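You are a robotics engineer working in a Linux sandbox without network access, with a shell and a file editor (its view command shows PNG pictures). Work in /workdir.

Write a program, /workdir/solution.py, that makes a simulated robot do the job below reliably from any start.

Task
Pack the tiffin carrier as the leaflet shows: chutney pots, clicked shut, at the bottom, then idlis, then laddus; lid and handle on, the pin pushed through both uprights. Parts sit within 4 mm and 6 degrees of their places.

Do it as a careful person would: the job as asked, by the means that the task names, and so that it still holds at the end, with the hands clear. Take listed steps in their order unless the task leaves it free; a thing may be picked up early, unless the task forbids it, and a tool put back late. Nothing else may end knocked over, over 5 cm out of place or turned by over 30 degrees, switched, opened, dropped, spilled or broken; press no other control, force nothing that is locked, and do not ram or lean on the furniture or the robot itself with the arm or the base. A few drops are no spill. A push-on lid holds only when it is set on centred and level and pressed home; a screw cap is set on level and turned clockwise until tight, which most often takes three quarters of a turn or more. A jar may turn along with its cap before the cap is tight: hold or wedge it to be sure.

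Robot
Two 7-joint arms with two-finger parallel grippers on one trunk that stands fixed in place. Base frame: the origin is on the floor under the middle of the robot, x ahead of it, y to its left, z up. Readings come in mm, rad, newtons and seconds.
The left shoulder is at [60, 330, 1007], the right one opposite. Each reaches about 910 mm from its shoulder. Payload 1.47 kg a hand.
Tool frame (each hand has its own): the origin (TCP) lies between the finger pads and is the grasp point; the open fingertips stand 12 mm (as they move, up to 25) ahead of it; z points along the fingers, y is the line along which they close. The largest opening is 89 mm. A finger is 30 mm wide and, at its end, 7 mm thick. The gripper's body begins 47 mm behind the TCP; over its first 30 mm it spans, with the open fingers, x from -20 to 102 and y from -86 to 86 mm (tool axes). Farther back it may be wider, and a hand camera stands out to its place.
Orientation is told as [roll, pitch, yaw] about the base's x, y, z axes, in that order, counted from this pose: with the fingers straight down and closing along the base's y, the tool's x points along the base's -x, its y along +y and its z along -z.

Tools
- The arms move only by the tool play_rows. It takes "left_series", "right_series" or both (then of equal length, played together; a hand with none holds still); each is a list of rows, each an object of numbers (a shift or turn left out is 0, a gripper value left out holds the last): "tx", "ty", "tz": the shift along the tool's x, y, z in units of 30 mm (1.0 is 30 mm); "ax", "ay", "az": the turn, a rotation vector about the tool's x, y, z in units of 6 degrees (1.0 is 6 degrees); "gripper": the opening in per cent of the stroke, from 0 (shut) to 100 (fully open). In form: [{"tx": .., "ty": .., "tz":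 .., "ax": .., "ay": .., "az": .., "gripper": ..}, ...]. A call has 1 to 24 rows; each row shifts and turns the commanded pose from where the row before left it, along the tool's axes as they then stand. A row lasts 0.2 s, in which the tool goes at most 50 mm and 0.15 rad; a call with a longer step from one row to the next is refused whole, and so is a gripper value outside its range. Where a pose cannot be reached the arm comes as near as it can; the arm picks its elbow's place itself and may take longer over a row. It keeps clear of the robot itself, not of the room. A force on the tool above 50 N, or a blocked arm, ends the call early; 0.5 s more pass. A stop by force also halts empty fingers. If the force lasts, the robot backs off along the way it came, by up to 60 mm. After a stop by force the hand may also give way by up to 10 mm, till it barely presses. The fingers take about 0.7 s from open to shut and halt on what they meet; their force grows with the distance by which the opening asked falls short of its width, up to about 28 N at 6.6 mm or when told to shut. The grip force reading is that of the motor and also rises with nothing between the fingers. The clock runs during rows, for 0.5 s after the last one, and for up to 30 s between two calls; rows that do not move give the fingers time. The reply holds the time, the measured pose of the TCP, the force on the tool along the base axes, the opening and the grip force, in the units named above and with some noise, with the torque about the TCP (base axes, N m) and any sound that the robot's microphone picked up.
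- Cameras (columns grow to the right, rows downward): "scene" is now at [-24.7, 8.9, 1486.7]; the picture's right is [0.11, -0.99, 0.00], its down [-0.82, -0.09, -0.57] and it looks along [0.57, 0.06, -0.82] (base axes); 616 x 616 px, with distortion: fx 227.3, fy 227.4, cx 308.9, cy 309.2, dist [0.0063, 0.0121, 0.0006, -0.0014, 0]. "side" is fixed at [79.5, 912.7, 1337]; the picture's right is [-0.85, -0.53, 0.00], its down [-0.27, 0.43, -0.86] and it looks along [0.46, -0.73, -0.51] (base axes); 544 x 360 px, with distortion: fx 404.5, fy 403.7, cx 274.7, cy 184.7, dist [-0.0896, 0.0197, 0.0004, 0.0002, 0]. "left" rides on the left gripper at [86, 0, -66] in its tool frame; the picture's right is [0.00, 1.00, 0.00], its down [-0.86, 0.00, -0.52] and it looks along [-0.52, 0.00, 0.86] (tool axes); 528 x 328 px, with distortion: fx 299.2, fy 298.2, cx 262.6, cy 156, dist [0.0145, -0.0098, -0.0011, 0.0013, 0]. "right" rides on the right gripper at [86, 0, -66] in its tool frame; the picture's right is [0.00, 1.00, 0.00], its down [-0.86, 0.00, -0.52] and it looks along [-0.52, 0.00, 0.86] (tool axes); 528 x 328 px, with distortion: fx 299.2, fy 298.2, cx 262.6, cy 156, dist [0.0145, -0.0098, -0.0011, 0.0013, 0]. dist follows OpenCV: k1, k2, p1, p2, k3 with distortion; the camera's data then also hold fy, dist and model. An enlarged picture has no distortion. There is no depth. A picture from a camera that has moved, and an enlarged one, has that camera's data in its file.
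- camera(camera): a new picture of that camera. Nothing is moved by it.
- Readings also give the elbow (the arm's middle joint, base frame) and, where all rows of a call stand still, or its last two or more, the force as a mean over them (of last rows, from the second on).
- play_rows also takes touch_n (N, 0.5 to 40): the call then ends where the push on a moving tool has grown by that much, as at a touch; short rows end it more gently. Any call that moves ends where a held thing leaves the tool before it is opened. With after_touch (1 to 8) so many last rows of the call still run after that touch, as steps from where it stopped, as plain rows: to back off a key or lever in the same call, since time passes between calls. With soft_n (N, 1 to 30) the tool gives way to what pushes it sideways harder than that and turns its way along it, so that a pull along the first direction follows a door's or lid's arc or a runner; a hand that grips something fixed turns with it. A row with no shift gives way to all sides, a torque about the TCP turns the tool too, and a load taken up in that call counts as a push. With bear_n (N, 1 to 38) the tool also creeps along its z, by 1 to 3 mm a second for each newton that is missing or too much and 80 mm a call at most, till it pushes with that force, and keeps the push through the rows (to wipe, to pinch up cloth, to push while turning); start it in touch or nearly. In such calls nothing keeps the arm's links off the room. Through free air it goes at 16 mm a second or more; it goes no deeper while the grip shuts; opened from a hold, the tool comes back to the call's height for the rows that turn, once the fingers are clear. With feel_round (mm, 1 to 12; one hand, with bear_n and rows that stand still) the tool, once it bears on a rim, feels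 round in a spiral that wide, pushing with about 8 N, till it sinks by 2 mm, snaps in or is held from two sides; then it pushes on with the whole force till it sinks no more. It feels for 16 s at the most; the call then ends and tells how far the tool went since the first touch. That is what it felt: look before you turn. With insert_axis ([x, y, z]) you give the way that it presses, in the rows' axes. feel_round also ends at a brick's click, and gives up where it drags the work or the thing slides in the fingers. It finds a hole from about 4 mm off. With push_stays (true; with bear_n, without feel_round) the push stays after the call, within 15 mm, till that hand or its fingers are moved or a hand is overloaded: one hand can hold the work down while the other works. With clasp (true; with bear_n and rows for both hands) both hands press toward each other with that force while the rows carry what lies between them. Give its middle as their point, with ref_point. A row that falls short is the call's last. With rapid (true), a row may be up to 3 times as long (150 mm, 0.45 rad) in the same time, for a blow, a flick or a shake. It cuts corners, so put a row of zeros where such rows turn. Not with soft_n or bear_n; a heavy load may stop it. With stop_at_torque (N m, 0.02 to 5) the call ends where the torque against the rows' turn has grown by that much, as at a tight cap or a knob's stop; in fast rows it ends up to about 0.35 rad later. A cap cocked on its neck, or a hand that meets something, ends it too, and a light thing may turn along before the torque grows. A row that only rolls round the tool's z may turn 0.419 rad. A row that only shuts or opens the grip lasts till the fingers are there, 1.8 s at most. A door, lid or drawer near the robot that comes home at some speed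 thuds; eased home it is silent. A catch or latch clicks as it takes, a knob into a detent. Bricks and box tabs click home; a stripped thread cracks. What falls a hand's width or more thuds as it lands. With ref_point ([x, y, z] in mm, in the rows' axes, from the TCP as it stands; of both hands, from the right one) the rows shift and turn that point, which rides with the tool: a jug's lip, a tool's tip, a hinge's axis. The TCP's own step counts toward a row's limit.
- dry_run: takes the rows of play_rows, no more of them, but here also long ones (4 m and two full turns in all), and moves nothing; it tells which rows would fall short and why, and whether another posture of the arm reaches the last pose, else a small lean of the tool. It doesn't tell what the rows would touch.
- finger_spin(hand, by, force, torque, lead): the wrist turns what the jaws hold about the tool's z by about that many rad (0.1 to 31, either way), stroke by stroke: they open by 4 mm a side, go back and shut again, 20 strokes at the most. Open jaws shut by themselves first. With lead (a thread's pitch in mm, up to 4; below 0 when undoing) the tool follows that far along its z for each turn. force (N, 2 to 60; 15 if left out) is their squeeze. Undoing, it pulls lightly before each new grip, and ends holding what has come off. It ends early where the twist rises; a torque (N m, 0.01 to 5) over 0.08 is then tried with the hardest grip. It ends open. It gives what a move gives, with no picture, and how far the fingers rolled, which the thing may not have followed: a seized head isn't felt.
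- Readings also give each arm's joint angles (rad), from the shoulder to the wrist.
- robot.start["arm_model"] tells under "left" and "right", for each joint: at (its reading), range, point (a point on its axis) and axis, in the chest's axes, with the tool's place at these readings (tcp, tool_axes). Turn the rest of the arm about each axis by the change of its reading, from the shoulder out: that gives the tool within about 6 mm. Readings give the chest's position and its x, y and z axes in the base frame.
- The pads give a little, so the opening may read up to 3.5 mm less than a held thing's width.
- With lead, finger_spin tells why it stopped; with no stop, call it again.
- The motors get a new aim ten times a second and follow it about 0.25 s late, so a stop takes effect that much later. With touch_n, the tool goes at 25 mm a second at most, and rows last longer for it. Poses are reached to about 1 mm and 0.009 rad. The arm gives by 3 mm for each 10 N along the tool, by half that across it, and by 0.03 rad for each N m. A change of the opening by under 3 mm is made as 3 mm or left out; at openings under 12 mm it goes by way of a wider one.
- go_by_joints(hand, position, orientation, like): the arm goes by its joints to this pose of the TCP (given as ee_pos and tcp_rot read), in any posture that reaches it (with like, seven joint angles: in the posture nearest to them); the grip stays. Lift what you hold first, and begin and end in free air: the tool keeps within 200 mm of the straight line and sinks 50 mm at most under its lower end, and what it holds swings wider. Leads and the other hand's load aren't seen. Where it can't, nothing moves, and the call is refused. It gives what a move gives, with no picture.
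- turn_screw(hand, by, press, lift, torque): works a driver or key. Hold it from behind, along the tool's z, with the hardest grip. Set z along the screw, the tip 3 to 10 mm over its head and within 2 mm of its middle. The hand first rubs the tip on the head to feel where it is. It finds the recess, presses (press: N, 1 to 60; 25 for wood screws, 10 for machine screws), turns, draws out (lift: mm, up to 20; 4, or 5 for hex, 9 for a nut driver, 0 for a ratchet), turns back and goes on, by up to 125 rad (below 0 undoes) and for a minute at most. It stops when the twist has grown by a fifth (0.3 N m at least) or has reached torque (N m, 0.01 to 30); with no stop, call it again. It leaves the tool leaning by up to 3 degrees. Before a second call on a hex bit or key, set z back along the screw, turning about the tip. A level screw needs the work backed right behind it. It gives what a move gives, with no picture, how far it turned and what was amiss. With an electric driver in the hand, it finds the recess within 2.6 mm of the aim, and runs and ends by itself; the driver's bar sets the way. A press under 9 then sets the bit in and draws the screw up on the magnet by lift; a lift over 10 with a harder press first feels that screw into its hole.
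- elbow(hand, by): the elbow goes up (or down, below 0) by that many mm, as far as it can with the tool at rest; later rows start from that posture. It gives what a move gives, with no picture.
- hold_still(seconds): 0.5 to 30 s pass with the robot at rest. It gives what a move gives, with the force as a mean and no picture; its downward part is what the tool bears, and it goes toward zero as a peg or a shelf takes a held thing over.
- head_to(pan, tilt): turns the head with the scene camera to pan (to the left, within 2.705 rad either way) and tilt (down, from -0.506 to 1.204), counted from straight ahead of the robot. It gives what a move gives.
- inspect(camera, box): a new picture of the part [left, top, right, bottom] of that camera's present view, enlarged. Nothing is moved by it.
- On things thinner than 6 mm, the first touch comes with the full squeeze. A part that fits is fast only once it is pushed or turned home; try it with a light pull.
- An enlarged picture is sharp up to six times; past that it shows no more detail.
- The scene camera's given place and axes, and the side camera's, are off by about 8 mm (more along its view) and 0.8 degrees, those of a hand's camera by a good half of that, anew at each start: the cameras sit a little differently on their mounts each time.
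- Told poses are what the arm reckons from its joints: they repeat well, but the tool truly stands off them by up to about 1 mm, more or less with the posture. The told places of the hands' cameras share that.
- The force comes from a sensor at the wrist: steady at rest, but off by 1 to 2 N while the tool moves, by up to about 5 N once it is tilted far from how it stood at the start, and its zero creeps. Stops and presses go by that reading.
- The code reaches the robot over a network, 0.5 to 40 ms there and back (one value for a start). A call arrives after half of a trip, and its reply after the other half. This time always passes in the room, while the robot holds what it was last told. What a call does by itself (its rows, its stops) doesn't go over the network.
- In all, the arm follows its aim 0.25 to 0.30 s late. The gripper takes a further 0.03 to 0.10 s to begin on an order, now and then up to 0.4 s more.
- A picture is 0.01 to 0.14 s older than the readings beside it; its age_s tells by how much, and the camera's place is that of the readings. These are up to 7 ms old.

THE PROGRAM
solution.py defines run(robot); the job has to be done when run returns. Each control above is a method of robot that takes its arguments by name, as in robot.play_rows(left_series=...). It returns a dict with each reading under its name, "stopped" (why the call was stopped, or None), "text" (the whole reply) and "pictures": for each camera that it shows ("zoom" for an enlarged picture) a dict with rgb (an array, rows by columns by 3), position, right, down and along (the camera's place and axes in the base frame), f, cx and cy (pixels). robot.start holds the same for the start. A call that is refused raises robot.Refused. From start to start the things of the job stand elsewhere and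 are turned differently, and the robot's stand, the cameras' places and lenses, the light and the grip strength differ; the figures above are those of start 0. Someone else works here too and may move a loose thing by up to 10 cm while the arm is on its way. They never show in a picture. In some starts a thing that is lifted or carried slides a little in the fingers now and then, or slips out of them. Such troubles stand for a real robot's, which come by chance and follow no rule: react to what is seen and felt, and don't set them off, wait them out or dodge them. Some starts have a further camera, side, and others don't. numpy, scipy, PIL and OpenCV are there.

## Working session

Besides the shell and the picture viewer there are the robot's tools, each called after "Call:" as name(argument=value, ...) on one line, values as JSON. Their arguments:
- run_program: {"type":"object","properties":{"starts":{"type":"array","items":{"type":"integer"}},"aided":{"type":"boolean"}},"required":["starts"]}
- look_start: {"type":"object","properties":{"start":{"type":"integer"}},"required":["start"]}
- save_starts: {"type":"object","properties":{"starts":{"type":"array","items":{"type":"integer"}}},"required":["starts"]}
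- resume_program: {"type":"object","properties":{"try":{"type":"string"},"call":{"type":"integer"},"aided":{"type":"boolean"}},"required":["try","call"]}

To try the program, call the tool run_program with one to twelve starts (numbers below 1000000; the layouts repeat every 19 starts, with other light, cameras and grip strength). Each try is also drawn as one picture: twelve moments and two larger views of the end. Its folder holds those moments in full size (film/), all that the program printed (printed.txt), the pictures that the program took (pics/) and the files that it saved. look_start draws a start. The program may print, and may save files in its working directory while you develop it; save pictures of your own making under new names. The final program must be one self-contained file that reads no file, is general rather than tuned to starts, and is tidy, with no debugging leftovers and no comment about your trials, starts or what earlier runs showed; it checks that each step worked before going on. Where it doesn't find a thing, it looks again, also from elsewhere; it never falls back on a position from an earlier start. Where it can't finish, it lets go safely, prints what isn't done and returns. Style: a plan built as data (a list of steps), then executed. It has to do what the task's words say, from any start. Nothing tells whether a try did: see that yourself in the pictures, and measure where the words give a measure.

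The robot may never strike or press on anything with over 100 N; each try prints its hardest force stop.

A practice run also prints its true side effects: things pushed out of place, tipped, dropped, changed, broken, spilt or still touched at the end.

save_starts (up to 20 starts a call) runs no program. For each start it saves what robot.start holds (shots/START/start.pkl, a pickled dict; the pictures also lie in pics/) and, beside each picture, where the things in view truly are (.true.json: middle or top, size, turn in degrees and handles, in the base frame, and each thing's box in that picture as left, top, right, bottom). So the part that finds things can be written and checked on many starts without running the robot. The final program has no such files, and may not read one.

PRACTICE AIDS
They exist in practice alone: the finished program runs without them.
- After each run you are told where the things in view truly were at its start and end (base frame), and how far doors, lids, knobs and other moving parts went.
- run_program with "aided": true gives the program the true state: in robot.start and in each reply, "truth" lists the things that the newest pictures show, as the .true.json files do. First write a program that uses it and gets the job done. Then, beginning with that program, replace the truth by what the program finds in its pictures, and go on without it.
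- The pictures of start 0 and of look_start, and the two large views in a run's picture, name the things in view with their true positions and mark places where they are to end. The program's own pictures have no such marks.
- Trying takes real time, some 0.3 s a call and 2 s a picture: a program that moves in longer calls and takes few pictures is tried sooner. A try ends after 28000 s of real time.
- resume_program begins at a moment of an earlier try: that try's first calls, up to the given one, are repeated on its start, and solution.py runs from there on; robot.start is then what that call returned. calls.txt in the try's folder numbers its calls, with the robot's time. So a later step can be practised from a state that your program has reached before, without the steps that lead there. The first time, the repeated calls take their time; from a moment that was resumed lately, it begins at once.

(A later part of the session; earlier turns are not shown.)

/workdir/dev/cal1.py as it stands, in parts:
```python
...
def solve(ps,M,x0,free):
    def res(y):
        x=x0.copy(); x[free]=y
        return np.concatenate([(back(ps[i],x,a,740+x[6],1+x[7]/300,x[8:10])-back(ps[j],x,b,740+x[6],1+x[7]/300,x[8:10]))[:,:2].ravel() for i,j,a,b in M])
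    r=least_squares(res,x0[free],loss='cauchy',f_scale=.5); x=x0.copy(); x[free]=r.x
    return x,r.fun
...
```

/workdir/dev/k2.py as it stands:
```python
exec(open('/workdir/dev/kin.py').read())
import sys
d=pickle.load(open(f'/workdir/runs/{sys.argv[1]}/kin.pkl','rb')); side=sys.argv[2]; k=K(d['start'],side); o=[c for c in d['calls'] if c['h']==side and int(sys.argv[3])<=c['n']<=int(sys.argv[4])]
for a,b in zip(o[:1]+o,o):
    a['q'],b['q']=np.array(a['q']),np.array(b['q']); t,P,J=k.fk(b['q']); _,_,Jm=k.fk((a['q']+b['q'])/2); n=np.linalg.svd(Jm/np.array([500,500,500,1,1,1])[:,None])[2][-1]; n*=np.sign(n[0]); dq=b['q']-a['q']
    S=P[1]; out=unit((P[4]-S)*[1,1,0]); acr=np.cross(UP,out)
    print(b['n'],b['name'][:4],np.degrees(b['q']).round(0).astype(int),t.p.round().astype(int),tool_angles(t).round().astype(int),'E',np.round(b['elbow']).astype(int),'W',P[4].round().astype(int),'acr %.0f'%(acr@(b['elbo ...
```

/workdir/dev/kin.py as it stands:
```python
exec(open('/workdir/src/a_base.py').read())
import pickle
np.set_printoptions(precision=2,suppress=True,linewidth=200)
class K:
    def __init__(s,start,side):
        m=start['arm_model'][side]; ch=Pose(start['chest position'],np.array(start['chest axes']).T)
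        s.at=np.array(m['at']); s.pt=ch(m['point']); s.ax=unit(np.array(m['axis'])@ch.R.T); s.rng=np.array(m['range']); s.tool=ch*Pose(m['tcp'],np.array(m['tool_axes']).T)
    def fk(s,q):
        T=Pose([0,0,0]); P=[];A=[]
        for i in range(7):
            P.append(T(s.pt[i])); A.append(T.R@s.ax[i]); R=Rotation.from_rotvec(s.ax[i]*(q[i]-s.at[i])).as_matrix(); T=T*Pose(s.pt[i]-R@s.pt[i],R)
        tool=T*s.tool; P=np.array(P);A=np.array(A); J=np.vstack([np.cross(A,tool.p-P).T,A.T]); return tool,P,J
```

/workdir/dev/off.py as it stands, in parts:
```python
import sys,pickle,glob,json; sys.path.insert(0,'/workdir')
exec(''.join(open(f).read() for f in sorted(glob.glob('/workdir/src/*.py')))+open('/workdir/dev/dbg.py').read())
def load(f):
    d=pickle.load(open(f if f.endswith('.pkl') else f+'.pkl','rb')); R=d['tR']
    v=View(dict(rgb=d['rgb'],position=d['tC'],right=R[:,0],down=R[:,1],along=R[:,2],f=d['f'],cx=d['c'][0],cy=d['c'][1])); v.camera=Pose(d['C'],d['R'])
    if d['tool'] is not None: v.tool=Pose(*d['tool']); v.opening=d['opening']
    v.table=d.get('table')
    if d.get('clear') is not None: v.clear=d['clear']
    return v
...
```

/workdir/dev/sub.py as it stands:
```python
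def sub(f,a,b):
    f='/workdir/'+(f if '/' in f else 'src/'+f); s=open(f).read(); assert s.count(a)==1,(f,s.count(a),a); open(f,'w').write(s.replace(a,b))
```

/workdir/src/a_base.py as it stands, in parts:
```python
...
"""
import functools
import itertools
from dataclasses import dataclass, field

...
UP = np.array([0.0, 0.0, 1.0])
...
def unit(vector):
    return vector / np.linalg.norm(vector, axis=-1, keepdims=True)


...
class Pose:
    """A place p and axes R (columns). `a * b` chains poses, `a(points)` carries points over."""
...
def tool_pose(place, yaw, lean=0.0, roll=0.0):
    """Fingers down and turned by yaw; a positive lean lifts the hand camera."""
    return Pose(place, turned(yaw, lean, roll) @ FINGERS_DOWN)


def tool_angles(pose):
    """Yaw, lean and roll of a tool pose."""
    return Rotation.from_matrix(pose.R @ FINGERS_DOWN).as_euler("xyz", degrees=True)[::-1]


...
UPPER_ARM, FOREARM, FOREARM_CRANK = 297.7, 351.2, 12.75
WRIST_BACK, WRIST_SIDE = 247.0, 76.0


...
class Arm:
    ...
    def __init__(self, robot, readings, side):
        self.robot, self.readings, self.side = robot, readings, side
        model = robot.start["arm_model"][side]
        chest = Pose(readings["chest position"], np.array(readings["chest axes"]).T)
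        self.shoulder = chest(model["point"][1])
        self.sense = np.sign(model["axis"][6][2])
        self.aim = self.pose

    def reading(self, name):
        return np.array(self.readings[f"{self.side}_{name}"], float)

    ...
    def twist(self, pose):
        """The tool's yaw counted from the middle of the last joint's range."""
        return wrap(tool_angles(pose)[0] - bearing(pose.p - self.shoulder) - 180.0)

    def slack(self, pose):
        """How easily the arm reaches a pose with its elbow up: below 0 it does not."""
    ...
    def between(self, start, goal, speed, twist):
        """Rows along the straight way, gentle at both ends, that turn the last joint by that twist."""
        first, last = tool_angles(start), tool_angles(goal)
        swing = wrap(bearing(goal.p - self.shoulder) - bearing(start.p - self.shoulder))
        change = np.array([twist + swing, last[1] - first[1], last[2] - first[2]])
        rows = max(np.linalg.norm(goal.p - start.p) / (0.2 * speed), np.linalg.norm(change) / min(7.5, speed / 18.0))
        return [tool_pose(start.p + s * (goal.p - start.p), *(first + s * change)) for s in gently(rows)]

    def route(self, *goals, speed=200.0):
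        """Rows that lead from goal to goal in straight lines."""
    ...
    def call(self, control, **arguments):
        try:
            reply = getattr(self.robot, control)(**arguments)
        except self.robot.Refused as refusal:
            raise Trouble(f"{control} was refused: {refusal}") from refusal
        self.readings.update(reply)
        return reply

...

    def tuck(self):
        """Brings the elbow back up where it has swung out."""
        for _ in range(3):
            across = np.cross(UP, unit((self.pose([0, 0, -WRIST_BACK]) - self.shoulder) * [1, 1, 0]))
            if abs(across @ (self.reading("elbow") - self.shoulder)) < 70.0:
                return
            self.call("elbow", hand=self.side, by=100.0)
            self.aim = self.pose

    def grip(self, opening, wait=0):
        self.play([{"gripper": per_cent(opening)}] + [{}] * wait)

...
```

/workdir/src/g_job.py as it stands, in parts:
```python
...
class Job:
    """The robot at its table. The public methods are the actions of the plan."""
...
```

View /tmp/a.png

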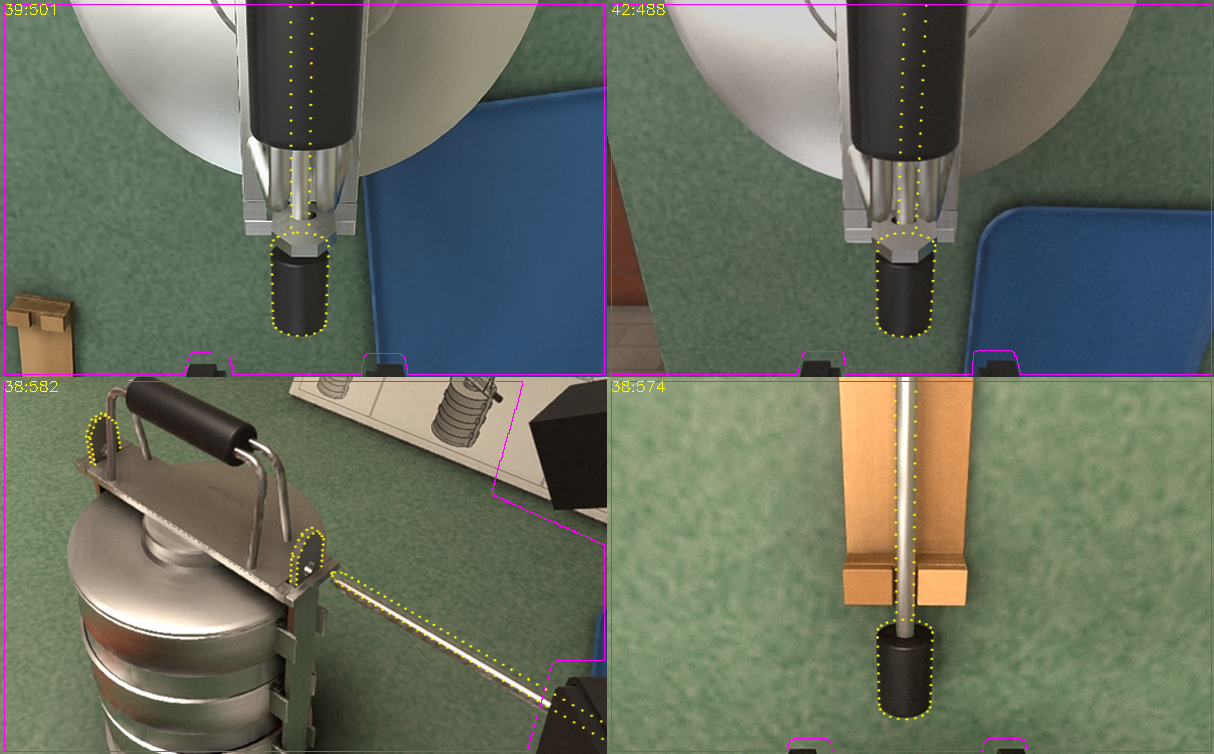

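```bash
cd /workdir; python3 dev/k2.py 035_start39 left 415 422 | cut -c1-170; grep "^42[01] " runs/035_start39/log.txt | cut -c1-330; grep -A3 "^ *421\b" runs/035_start39/calls.txt | head -5 | cut -c1-300; python3 dev/k2.py 035_start44 left 480 520 | cut -c1-170; python3 dev/k2.py 035_start38 left 578 600 | cut -c1-170
```

```text
420 PIC left
420 PIC aim [ 0.2  0.3 -0.3]
421 play l 16  t 731.9 [ 547.6  -12.8 1028.7] [-126.3   48.5   -0.3] F [-0.3  0.9 -0.3] w 88.8 0.1 ['left hand out of reach, approached as far as the arm can: row 11 (row 11: t']
421 731.9 s play_rows
422 733.2 s play_rows
423 736.4 s play_rows
424 740.6 s play_rowsTraceback (most recent call last):
  File "/workdir/dev/k2.py", line 3, in <module>
    d=pickle.load(open(f'/workdir/runs/{sys.argv[1]}/kin.pkl','rb')); side=sys.argv[2]; k=K(d['start'],side); o=[c for c in d['calls'] if c['h']==side and int(sys.argv[3])<=c['n']<=int(sys.argv[4])]
                  ~~~~^^^^^^^^^^^^^^^^^^^^^^^^^^^^^^^^^^^^^^^^^^^^^
FileNotFoundError: [Errno 2] No such file or directory: '/workdir/runs/035_start39/kin.pkl'
Traceback (most recent call last):
  File "/workdir/dev/k2.py", line 3, in <module>
    d=pickle.load(open(f'/workdir/runs/{sys.argv[1]}/kin.pkl','rb')); side=sys.argv[2]; k=K(d['start'],side); o=[c for c in d['calls'] if c['h']==side and int(sys.argv[3])<=c['n']<=int(sys.argv[4])]
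                  ~~~~^^^^^^^^^^^^^^^^^^^^^^^^^^^^^^^^^^^^^^^^^^^^^
FileNotFoundError: [Errno 2] No such file or directory: '/workdir/runs/035_start44/kin.pkl'
Traceback (most recent call last):
  File "/workdir/dev/k2.py", line 3, in <module>
    d=pickle.load(open(f'/workdir/runs/{sys.argv[1]}/kin.pkl','rb')); side=sys.argv[2]; k=K(d['start'],side); o=[c for c in d['calls'] if c['h']==side and int(sys.argv[3])<=c['n']<=int(sys.argv[4])]
                  ~~~~^^^^^^^^^^^^^^^^^^^^^^^^^^^^^^^^^^^^^^^^^^^^^
FileNotFoundError: [Errno 2] No such file or directory: '/workdir/runs/035_start38/kin.pkl'
```

```bash
cd /workdir; grep "^41[6-9] play l\|^42[0-1] play" runs/035_start39/log.txt | cut -c1-100; grep "^4[78][0-9] play l" runs/035_start44/log.txt | cut -c1-100; cat > /tmp/k.py <<'E'
exec(open('/workdir/dev/off.py').read())
exec(open('/workdir/dev/kin.py').read().split('\n',1)[1])
class R: start=pickle.load(open('/workdir/shots/39/start.pkl','rb'))
job=Job(R()); a=job.arms[0]; k=K(R.start,'left'); print(np.degrees(k.rng).T.round())
def ik(q,goal,n=30):
    for _ in range(n):
        t,P,J=k.fk(q); e=np.r_[goal.p-t.p,Rotation.from_matrix(goal.R@t.R.T).as_rotvec()]; W=np.array([1,1,1,300,300,300.])
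        Jw=J*W[:,None]; dq=Jw.T@np.linalg.solve(Jw@Jw.T+100*np.eye(6),e*W); q=np.clip(q+dq*min(1,.2/abs(dq).max()),k.rng[:,0],k.rng[:,1])
    return q,np.linalg.norm(e*W)
q=np.array(R.start['left_joint angles']); A=tool_pose([380,340,1200],240)
for r in a.route(A): q,e=ik(q,r,5)
a.aim=A
B=tool_pose([*map(float,sys.argv[1:4])],float(sys.argv[4]),float(sys.argv[5])); C=tool_pose([547.6,-12.8,1028.7],-126.3,48.5)
for r in a.between(A,B,200,a.twist(B)-a.twist(A))[::2]+a.between(B,C,200,a.twist(C)-a.twist(B)):
    q,e=ik(q,r,8); print(r.p.round(),tool_angles(r).round(),'slack %.0f'%a.slack(r),np.degrees(q).round(),'%.1f'%e)
E
python3 /tmp/k.py $(grep "^419 play l" runs/035_start39/log.txt | tr -d '[]' | awk '{print $7,$8,$9,$10,$11}')
```

```text
419 play l 12  t 729.0 [ 646.   125.6 1077.9] [-100.3   -9.8   -0.1] F [-0.1  0.4 -0.2] w 88.8 0.1 
421 play l 16  t 731.9 [ 547.6  -12.8 1028.7] [-126.3   48.5   -0.3] F [-0.3  0.9 -0.3] w 88.8 0.1 [
484 play l 11  t 822.7 [ 613.3  104.2 1078.4] [-120.   -10.    -0.2] F [-0.6 -0.7 -1.3] w 88.8 0.0 
486 play l 15  t 825.3 [ 494.4  -23.1 1031.4] [-132.9   47.    -0.2] F [ 0.2 -0.8 -0.8] w 88.8 0.1 [
488 play l 13  t 829.8 [ 379.1  339.6 1198.8] [-119.9    0.1    0.3] F [ 0.  -1.  -0.8] w 88.8 0.0 
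[[-175. -116. -175.   -3. -175.  -95. -175.]
 [ 175.  118.  175.  181.  175.  178.  175.]]
[ 390.  332. 1195.] [-119.   -0.    0.] slack 90 [-15. -23.  10. 101.   4. 102.  56.] 0.0
[ 436.  295. 1174.] [-116.   -2.    0.] slack 90 [-14. -16.  15.  98.   6.  98.  65.] 0.0
[ 487.  253. 1151.] [-112.   -4.    0.] slack 90 [-13.  -6.  20.  93.   6.  94.  74.] 0.0
[ 539.  212. 1127.] [-108.   -6.    0.] slack 84 [-11.   5.  24.  85.   4.  91.  84.] 0.0
[ 590.  171. 1104.] [-104.   -8.    0.] slack 54 [-7. 18. 26. 74.  0. 89. 94.] 0.0
[ 636.  134. 1083.] [-101.   -9.    0.] slack 24 [ -1.  31.  26.  59.  -4.  91. 101.] 0.0
[ 642.  120. 1076.] [-101.   -7.    0.] slack 18 [  3.  34.  25.  55.  -7.  92. 102.] 0.0
[ 633.  108. 1072.] [-104.   -2.    0.] slack 20 [  6.  33.  25.  56. -11.  92. 103.] 0.0
[ 623.   93. 1066.] [-106.    4.    0.] slack 23 [ 11.  33.  24.  58. -16.  93. 104.] 0.0
[ 613.   78. 1061.] [-109.   10.   -0.] slack 26 [ 15.  32.  23.  60. -22.  93. 105.] 0.0
[ 602.   64. 1056.] [-112.   16.    0.] slack 31 [ 19.  31.  22.  62. -27.  93. 106.] 0.0
[ 592.   49. 1051.] [-115.   22.   -0.] slack 35 [ 23.  31.  22.  64. -32.  93. 108.] 0.0
[ 581.   34. 1045.] [-117.   29.    0.] slack 41 [ 27.  31.  21.  66. -38.  94. 110.] 0.0
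[ 571.   20. 1040.] [-120.   35.   -0.] slack 47 [ 31.  31.  20.  69. -43.  95. 111.] 0.0
[ 560.    5. 1035.] [-123.   41.   -0.] slack 53 [ 35.  32.  20.  71. -48.  95. 113.] 0.0
[ 552.   -7. 1031.] [-125.   46.   -0.] slack 58 [ 38.  32.  19.  73. -53.  96. 115.] 0.0
[ 548.  -13. 1029.] [-126.   49.   -0.] slack 60 [ 40.  33.  19.  73. -55.  97. 116.] 0.0
```

```bash
cd /workdir; cp -r src /tmp/src_old; cat > /tmp/e.py <<'E'
exec(open('/workdir/dev/sub.py').read())
A='a_base.py'
sub(A,'import functools\nimport itertools\n','import collections\nimport copy\nimport functools\nimport itertools\n')
sub(A,'''WRIST_BACK, WRIST_SIDE = 247.0, 76.0
''','''WRIST_BACK, WRIST_SIDE, WRIST_BULGE = 247.0, 76.0, 115.0
''')
sub(A,'''        self.shoulder = chest(model["point"][1])
''','''        self.joints = list(zip(model["at"], chest(model["point"]), unit(np.array(model["axis"]) @ chest.R.T)))
        self.shoulder = chest(model["point"][1])
''')
s=open('/workdir/src/'+A).read(); i=s.index('    def tuck(self):'); j=s.index('    def grip(self')
s=s[:i]+'''    def swivel(self, angles):
        """How far the elbow stands inward of the upright plane through the arm (mm), at these joint angles.

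        Also returns the change of the angles that moves it inward by 1 mm and leaves the tool at rest.
        """
        link, lines = Pose([0, 0, 0]), []
        for angle, (at, point, axis) in zip(angles, self.joints):
            lines.append((link(point), link.R @ axis))
            turn = Rotation.from_rotvec(axis * (angle - at)).as_matrix()
            link = link * Pose(point - turn @ point, turn)
        points, axes = np.moveaxis(lines, 1, 0)
        inward = np.sign(self.shoulder[1]) * unit(np.cross(points[4] - self.shoulder, UP))
        idle = np.linalg.svd(np.vstack([np.cross(points, axes).T / 500.0, axes.T]))[2][-1]
        rate = idle[:3] @ np.cross(axes[:3], points[3] - points[:3]) @ inward
        return (points[3] - self.shoulder) @ inward, idle / rate

    def tuck(self, least=-80.0):
        """Swings the elbow back where it stands less than that far inward, or much too far."""
        angles = self.reading("joint angles")
        inward, change = self.swivel(angles)
        if least < inward < 110.0:
            return
        for _ in range(12):
            step = (max(least, -30.0) + 30.0 - inward) * change
            angles = angles + step / max(1.0, np.abs(step).max() / 0.05)
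            inward, change = self.swivel(angles)
        self.call("go_by_joints", hand=self.side, position=self.reading("ee_pos").tolist(),
                  orientation=self.reading("tcp_rot").tolist(), like=angles.tolist())
        self.aim = self.pose

'''+s[j:]
open('/workdir/src/'+A,'w').write(s)
E
python3 /tmp/e.py; cat > /tmp/k.py <<'E'
exec(open('/workdir/dev/off.py').read())
d=pickle.load(open('/workdir/runs/037_start40/kin.pkl','rb'))
class R: start=dict(d['start'],pictures={})
job=Job(R())
for c in d['calls'][:14]:
    a=job.arms[c['h']=='right']; i,ch=a.swivel(np.array(c['q'])); print(c['h'],c['p'],c['elbow'],'%.0f'%i,np.degrees(ch*10).round(1),c['stopped'])
E
python3 /tmp/k.py; grep -n "=====" runs/035_start40/log.txt | tail -3
```

```text
left [542.8, 169.3, 1030.7] [136.0, 300.9, 1293.0] 3 [ 21.6   0.3 -22.8  -0.    2.4   0.   -1.8] None
left [463.4, 252.4, 1112.4] [50.0, 345.1, 1303.9] -13 [-9.6  0.4  8.2  0.   1.9 -0.1 -1.7] None
left [387.4, 331.9, 1191.7] [-7.1, 368.9, 1294.0] -42 [-5.2  0.5  3.4  0.1  1.5 -0.2 -1.8] None
left [380.0, 340.4, 1199.5] [-11.1, 371.1, 1293.0] -46 [-5.   0.6  3.2  0.1  1.5 -0.2 -1.8] None
right [414.2, -274.8, 1168.7] [17.0, -292.9, 1298.9] 44 [-6.2 -0.8  4.5 -0.1  1.7  0.3 -1.8] None
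right [455.9, -193.0, 1130.2] [65.0, -300.9, 1303.0] 26 [-11.2  -1.2   9.6  -0.1   1.9   0.3  -1.7] None
right [497.8, -109.6, 1091.0] [124.0, -313.0, 1296.9] -9 [ 29.6  -1.4 -31.2  -0.    2.3   0.2  -1.8] None
right [539.2, -27.2, 1052.6] [182.0, -306.0, 1277.0] -36 [ 6.5 -1.5 -8.1  0.   2.9 -0.1 -1.9] None
right [581.0, 55.2, 1012.9] [232.0, -270.9, 1243.0] -46 [ 4.2 -1.4 -6.2  0.1  3.8 -0.6 -2.1] None
right [604.5, 100.6, 992.4] [253.0, -234.1, 1211.9] -38 [ 3.8 -1.3 -6.4  0.2  4.7 -0.8 -2.2] None
right [616.4, 10.6, 986.3] [246.8, -293.0, 1235.2] -52 [ 3.8 -1.5 -5.6  0.1  3.9 -0.5 -2.2] None
right [630.7, -102.8, 978.7] [247.0, -341.0, 1238.0] -59 [ 3.6 -1.7 -5.4  0.1  3.5 -0.3 -2.1] None
right [644.8, -214.9, 971.7] [264.0, -379.1, 1217.9] -64 [ 3.2 -1.9 -5.6  0.1  3.8 -0.5 -2.2] None
right [645.7, -223.3, 971.5] [264.0, -380.8, 1217.1] -64 [ 3.2 -2.  -5.6  0.1  3.8 -0.6 -2.2] stopped in row 2 (right hand): the arm was blocked (forearm on something outside); the commanded pose is now the measured one
759:===== 17 pack laddu 3 call 392 t 673.1 cpu 71
802:===== 18 put the lid on call 413 t 701.7 cpu 73
837:===== 19 put the handle on call 431 t 740.5 cpu 74
```

```bash
cd /workdir; wc -l src/*.py; cat dev/build.sh; cat src/a_base.py
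```

```text
  345 src/a_base.py
  269 src/b_shapes.py
  329 src/c_sight.py
  160 src/d_scan.py
  191 src/e_world.py
  188 src/f_plan.py
  476 src/g_job.py
 1958 total
#!/bin/bash
# build.sh [clean | STOP [RESUME]]
cd /workdir
python3 - "$@" <<'P'
import sys,glob
s='\n'.join(open(f).read().rstrip('\n')+'\n\n' for f in sorted(glob.glob('src/*.py'))).rstrip('\n')+'\n'
a=sys.argv[1:]
if a[:1]!=['clean']:
    s+=open('dev/harness.py').read()+f"STOP={a[0] if a else 0}; RESUME={(a[1] if len(a)>1 else None)!r}\n"
compile(s,'s','exec'); open('solution.py','w').write(s); print(s.count('\n'),'lines')
P
"""Packs a tiffin carrier as its leaflet shows.

The head camera surveys the table, the hand cameras (calibrated on the table's speckle) measure
each part, and a list of steps is carried out, each checked by sight and by touch.
Units are mm, degrees and newtons, in the robot's base frame unless something else is said.
"""
import collections
import copy
import functools
import itertools
from dataclasses import dataclass, field

import cv2
import numpy as np
from scipy.optimize import least_squares
from scipy.spatial.transform import Rotation


class Trouble(Exception):
    """A step did not go as it should."""


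# ---------------------------------------------------------------- geometry

UP = np.array([0.0, 0.0, 1.0])
FINGERS_DOWN = np.diag([-1.0, 1.0, -1.0])


def wrap(angle, period=360.0):
    return (angle + period / 2) % period - period / 2


def heading(angle):
    return np.array([np.cos(np.radians(angle)), np.sin(np.radians(angle)), 0.0])


def bearing(vector):
    return np.degrees(np.arctan2(vector[1], vector[0]))


def unit(vector):
    return vector / np.linalg.norm(vector, axis=-1, keepdims=True)


def apart(a, b):
    """Distance between two places as seen from above."""
    return float(np.hypot(a[0] - b[0], a[1] - b[1]))


def turned(yaw=0.0, pitch=0.0, roll=0.0):
    return Rotation.from_euler("xyz", [roll, pitch, yaw], degrees=True).as_matrix()


@dataclass
class Pose:
    """A place p and axes R (columns). `a * b` chains poses, `a(points)` carries points over."""
    p: np.ndarray
    R: np.ndarray = field(default_factory=lambda: np.eye(3))

    def __post_init__(self):
        self.p = np.array(self.p, float)

    def __mul__(self, other):
        return Pose(self.p + self.R @ other.p, self.R @ other.R)

    def __call__(self, points):
        return self.p + np.asarray(points, float) @ self.R.T

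    def inverse(self):
        back = np.linalg.inv(self.R)
        return Pose(-back @ self.p, back)

    def shifted(self, by):
        return Pose(self.p + by, self.R)

    def raised(self, by):
        return self.shifted(by * UP)

    def toward(self, other, share):
        turn = Rotation.from_matrix(self.R.T @ other.R).as_rotvec()
        return Pose(self.p + share * (other.p - self.p), self.R @ Rotation.from_rotvec(share * turn).as_matrix())

    def angle_to(self, other):
        return np.degrees(Rotation.from_matrix(self.R.T @ other.R).magnitude())

    @property
    def yaw(self):
        return bearing(self.R[:, 0])

    @property
    def tilt(self):
        return np.degrees(np.arccos(min(1.0, abs(self.R[2, 2]))))


def standing(place, yaw=0.0):
    """Pose of a thing that stands upright."""
    return Pose(place, turned(yaw))


def tool_pose(place, yaw, lean=0.0, roll=0.0):
    """Fingers down and turned by yaw; a positive lean lifts the hand camera."""
    return Pose(place, turned(yaw, lean, roll) @ FINGERS_DOWN)


def tool_angles(pose):
    """Yaw, lean and roll of a tool pose."""
    return Rotation.from_matrix(pose.R @ FINGERS_DOWN).as_euler("xyz", degrees=True)[::-1]


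# ---------------------------------------------------------------- the hand and the arm

STROKE = 88.9
GAZE = np.array([-0.517, 0.0, 0.856]) / np.hypot(0.517, 0.856)
LENS = Pose([86.25, 0.0, -65.5], np.column_stack([[0, 1, 0], np.cross(GAZE, [0, 1, 0]), GAZE]))   # in the tool frame
UPPER_ARM, FOREARM, FOREARM_CRANK = 297.7, 351.2, 12.75
WRIST_BACK, WRIST_SIDE, WRIST_BULGE = 247.0, 76.0, 115.0


def tip_ahead(opening):
    """How far the fingertips stand ahead of the TCP; the fingers swing on 55 mm links."""
    return np.sqrt(55.0 ** 2 - (opening / 2 - 9.0) ** 2) - 30.0


def viewpoint(target, distance, yaw, lean):
    """The tool pose whose camera looks at target from that distance."""
    pose = tool_pose(target, yaw, lean)
    return pose.shifted(-pose.R @ LENS([0, 0, distance]))


def per_cent(opening):
    return float(np.clip(100.0 * opening / STROKE, 0, 100))


def gently(rows):
    """The shares of a way at which its rows end, with shorter rows at the start and at the end."""
    count = max(1, int(np.ceil(rows)))
    steps = np.ones(count) if count < 2 else np.array([0.4, 0.8] + [1.0] * (count - 2) + [0.8, 0.4])
    return np.cumsum(steps) / steps.sum()


class Arm:
    """One arm: what it can reach, and its moves."""

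    def __init__(self, robot, readings, side):
        self.robot, self.readings, self.side = robot, readings, side
        model = robot.start["arm_model"][side]
        chest = Pose(readings["chest position"], np.array(readings["chest axes"]).T)
        self.joints = list(zip(model["at"], chest(model["point"]), unit(np.array(model["axis"]) @ chest.R.T)))
        self.shoulder = chest(model["point"][1])
        self.sense = np.sign(model["axis"][6][2])
        self.aim = self.pose

    def reading(self, name):
        return np.array(self.readings[f"{self.side}_{name}"], float)

    @property
    def pose(self):
        roll, pitch, yaw = np.degrees(self.reading("tcp_rot"))
        return tool_pose(self.reading("ee_pos"), yaw, pitch, roll)

    @property
    def width(self):
        return float(self.reading("width"))

    @property
    def squeeze(self):
        return float(self.reading("gripper_force"))

    def twist(self, pose):
        """The tool's yaw counted from the middle of the last joint's range."""
        return wrap(tool_angles(pose)[0] - bearing(pose.p - self.shoulder) - 180.0)

    def slack(self, pose):
        """How easily the arm reaches a pose with its elbow up: below 0 it does not."""
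        z = pose.R[:, 2]
        hub = pose.p - WRIST_BACK * z - self.shoulder
        out = unit(hub * [1, 1, 0])
        ahead = unit(out - (out @ z) * z)
        wrist = hub - WRIST_SIDE * ahead
        span = np.linalg.norm(wrist)
        stretch = UPPER_ARM + FOREARM - span - 8.0
        fold = span - 175.0
        if min(stretch, fold) < 0:
            return min(stretch, fold)
        corner = np.arccos((span ** 2 + FOREARM ** 2 - UPPER_ARM ** 2) / (2 * span * FOREARM))
        slope = np.arcsin(wrist[2] / span) - corner - np.radians(FOREARM_CRANK)
        forearm = np.cos(slope) * out + np.sin(slope) * UP
        bend = np.degrees(np.arctan2(forearm @ ahead, forearm @ z))
        skew = np.degrees(np.arctan2(forearm @ np.cross(z, ahead), abs(forearm @ ahead) + 0.2))
        last = np.degrees(np.arctan2(pose.R[:, 0] @ np.cross(z, ahead), pose.R[:, 0] @ ahead))
        return min(stretch, fold, 2 * (bend - 8.0), 2 * (45.0 - abs(skew)),
                   2 * (158.0 - abs(last) - 0.5 * abs(skew)))

    def within_reach(self, pose):
        """The pose, drawn toward the shoulder as far as the arm's length demands."""
        inward = unit((self.shoulder - pose.p) * [1, 1, 0])
        drawn = (pose.shifted(by * inward) for by in range(0, 120, 3))
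        return next((nearer for nearer in drawn if self.slack(nearer) > 2.0), pose)

    def between(self, start, goal, speed, twist):
        """Rows along the straight way, gentle at both ends, that turn the last joint by that twist."""
        first, last = tool_angles(start), tool_angles(goal)
        swing = wrap(bearing(goal.p - self.shoulder) - bearing(start.p - self.shoulder))
        change = np.array([twist + swing, last[1] - first[1], last[2] - first[2]])
        rows = max(np.linalg.norm(goal.p - start.p) / (0.2 * speed), np.linalg.norm(change) / min(7.5, speed / 18.0))
        return [tool_pose(start.p + s * (goal.p - start.p), *(first + s * change)) for s in gently(rows)]

    def route(self, *goals, speed=200.0):
        """Rows that lead from goal to goal in straight lines."""
        joint = self.sense * np.degrees(self.reading("joint angles")[6])
        rows, twist = [self.aim], joint + wrap(self.twist(self.aim) - joint)
        for goal in goals:
            change = self.twist(goal) - twist
            change = wrap(change) if abs(wrap(change)) < 15.0 else change
            rows += self.between(rows[-1], goal, speed, change)
            twist += change
        return rows[1:]

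    def call(self, control, **arguments):
        try:
            reply = getattr(self.robot, control)(**arguments)
        except self.robot.Refused as refusal:
            raise Trouble(f"{control} was refused: {refusal}") from refusal
        self.readings.update(reply)
        return reply

    def play(self, rows, **options):
        return self.call("play_rows", **{f"{self.side}_series": rows}, **options)

    def follow(self, poses, opening=None, **options):
        """Goes through the poses, one a row. Returns why it stopped early, or None."""
        while poses:
            batch, rows = poses[:24], []
            for before, after in zip([self.aim] + batch, batch):
                step = before.inverse() * after
                turn = Rotation.from_matrix(step.R).as_rotvec(degrees=True)
                values = map(float, [*(step.p / 30.0), *(turn / 6.0)])
                rows.append(dict(zip(("tx", "ty", "tz", "ax", "ay", "az"), values)))
            if opening is not None:
                rows[0]["gripper"], opening = per_cent(opening), None
            stopped = self.play(rows, **options)["stopped"]
            goal, now = batch[-1], self.pose
            off, askew = np.linalg.norm(now.p - goal.p), now.angle_to(goal)
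            self.aim = now if stopped or off > 2.0 or askew > 1.0 else goal.toward(now, 0.3)
            if stopped and "left the tool" in stopped and self.squeeze > 0.7 and self.width > 2.0:
                poses = poses[1 + int(np.argmin([np.linalg.norm(p.p - now.p) + 5 * p.angle_to(now) for p in batch])):]
            elif stopped or off > 8.0 or askew > 3.0:
                return stopped or "the arm fell short"
            else:
                poses = poses[24:]
        return None

    def drive(self, poses, opening=None):
        """A move that is expected to meet nothing."""
        stopped = self.follow(poses, opening)
        if stopped:
            raise Trouble(f"the {self.side} hand was stopped on its way: {stopped}")

    def go(self, *goals, speed=200.0, opening=None):
        self.drive(self.route(*goals, speed=speed), opening)

    def settle(self, goal):
        """Goes to a pose nearby, as exactly as the arm can."""
        for _ in range(2):
            if np.linalg.norm(self.aim.p - goal.p) > 0.6 or self.aim.angle_to(goal) > 0.3:
                self.go(goal, speed=60.0)

    def feel(self, goal, force=4.0, beyond=0.0, via=()):
        """Goes to a pose, and that far beyond it, till it touches. Returns how far short of it it stayed."""
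        stretch = goal.p - [self.aim, *via][-1].p
        way = unit(stretch)
        near = goal.shifted(-way * min(5.0, 0.8 * np.linalg.norm(stretch)))
        last = [near.shifted(s * (goal.p + beyond * way - near.p)) for s in np.linspace(0, 1, 4 + int(beyond / 1.5))[1:]]
        stopped = self.follow(self.route(*via, near, speed=60.0) + last, touch_n=force)
        if stopped and "as much as was asked" not in stopped:
            raise Trouble(f"the {self.side} hand was stopped: {stopped}")
        return float((goal.p - self.pose.p) @ way)

    def strain(self, by, rows=2):
        """Shifts the commanded pose of a tool that bears on something. Returns the reply's text."""
        step = self.aim.R.T @ by / (30.0 * rows)
        return self.play([dict(zip(("tx", "ty", "tz"), map(float, step)))] * rows + [{}] * 2)["text"]

    def press(self, limit):
        """Bears straight down till something snaps, with about that force at most. Returns whether it snapped."""
        start, free = self.pose.p[2], self.reading("force")
        downward = 0.5 * unit((self.shoulder - self.pose.p) * [1, 1, 0]) - UP      # a pushing arm spreads outward
        strained, force, snapped = np.zeros(3), np.zeros(3), False
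        while not snapped and force[2] < limit and start - self.pose.p[2] < 4.5 and strained[2] > -35.0:
            step = (5.0 if force[2] < 9.0 else 2.0) * downward + 0.5 * force * [1, 1, 0]
            snapped = "snap" in self.strain(step)
            strained, force = strained + step, self.reading("force") - free
        snapped |= "snap" in self.strain(-strained - max(start - self.pose.p[2] - 1.0, 0.0) * UP, 5)
        self.aim = self.pose
        return snapped

    def swing_up(self, height):
        """Lifts the whole arm about its shoulder, and a little outward, till the tool is that high."""
        rows = [self.aim]
        while rows[-1].p[2] < height:
            across = unit(np.cross(rows[-1].p - self.shoulder, UP))
            outward = np.sign(self.shoulder[1]) * (len(rows) < 5) * UP
            turn = Rotation.from_rotvec(1.5 * (across + outward), degrees=True).as_matrix()
            rows.append(Pose(self.shoulder, turn) * rows[-1].shifted(-self.shoulder))
        self.drive(rows[1:])

    def swivel(self, angles):
        """How far the elbow stands inward of the upright plane through the arm (mm), at these joint angles.

        Also returns the change of the angles that moves it inward by 1 mm and leaves the tool at rest.
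        """
        link, lines = Pose([0, 0, 0]), []
        for angle, (at, point, axis) in zip(angles, self.joints):
            lines.append((link(point), link.R @ axis))
            turn = Rotation.from_rotvec(axis * (angle - at)).as_matrix()
            link = link * Pose(point - turn @ point, turn)
        points, axes = np.moveaxis(lines, 1, 0)
        inward = np.sign(self.shoulder[1]) * unit(np.cross(points[4] - self.shoulder, UP))
        idle = np.linalg.svd(np.vstack([np.cross(points, axes).T / 500.0, axes.T]))[2][-1]
        rate = idle[:3] @ np.cross(axes[:3], points[3] - points[:3]) @ inward
        return (points[3] - self.shoulder) @ inward, idle / rate

    def tuck(self, least=-80.0):
        """Swings the elbow back where it stands less than that far inward, or much too far."""
        angles = self.reading("joint angles")
        inward, change = self.swivel(angles)
        if least < inward < 110.0:
            return
        for _ in range(12):
            step = (max(least, -30.0) + 30.0 - inward) * change
            angles = angles + step / max(1.0, np.abs(step).max() / 0.05)
            inward, change = self.swivel(angles)
        self.call("go_by_joints", hand=self.side, position=self.reading("ee_pos").tolist(),
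                  orientation=self.reading("tcp_rot").tolist(), like=angles.tolist())
        self.aim = self.pose

    def grip(self, opening, wait=0):
        self.play([{"gripper": per_cent(opening)}] + [{}] * wait)

    def force(self):
        """The mean force on the tool at rest."""
        self.call("hold_still", seconds=0.5)
        return self.reading("force")
```

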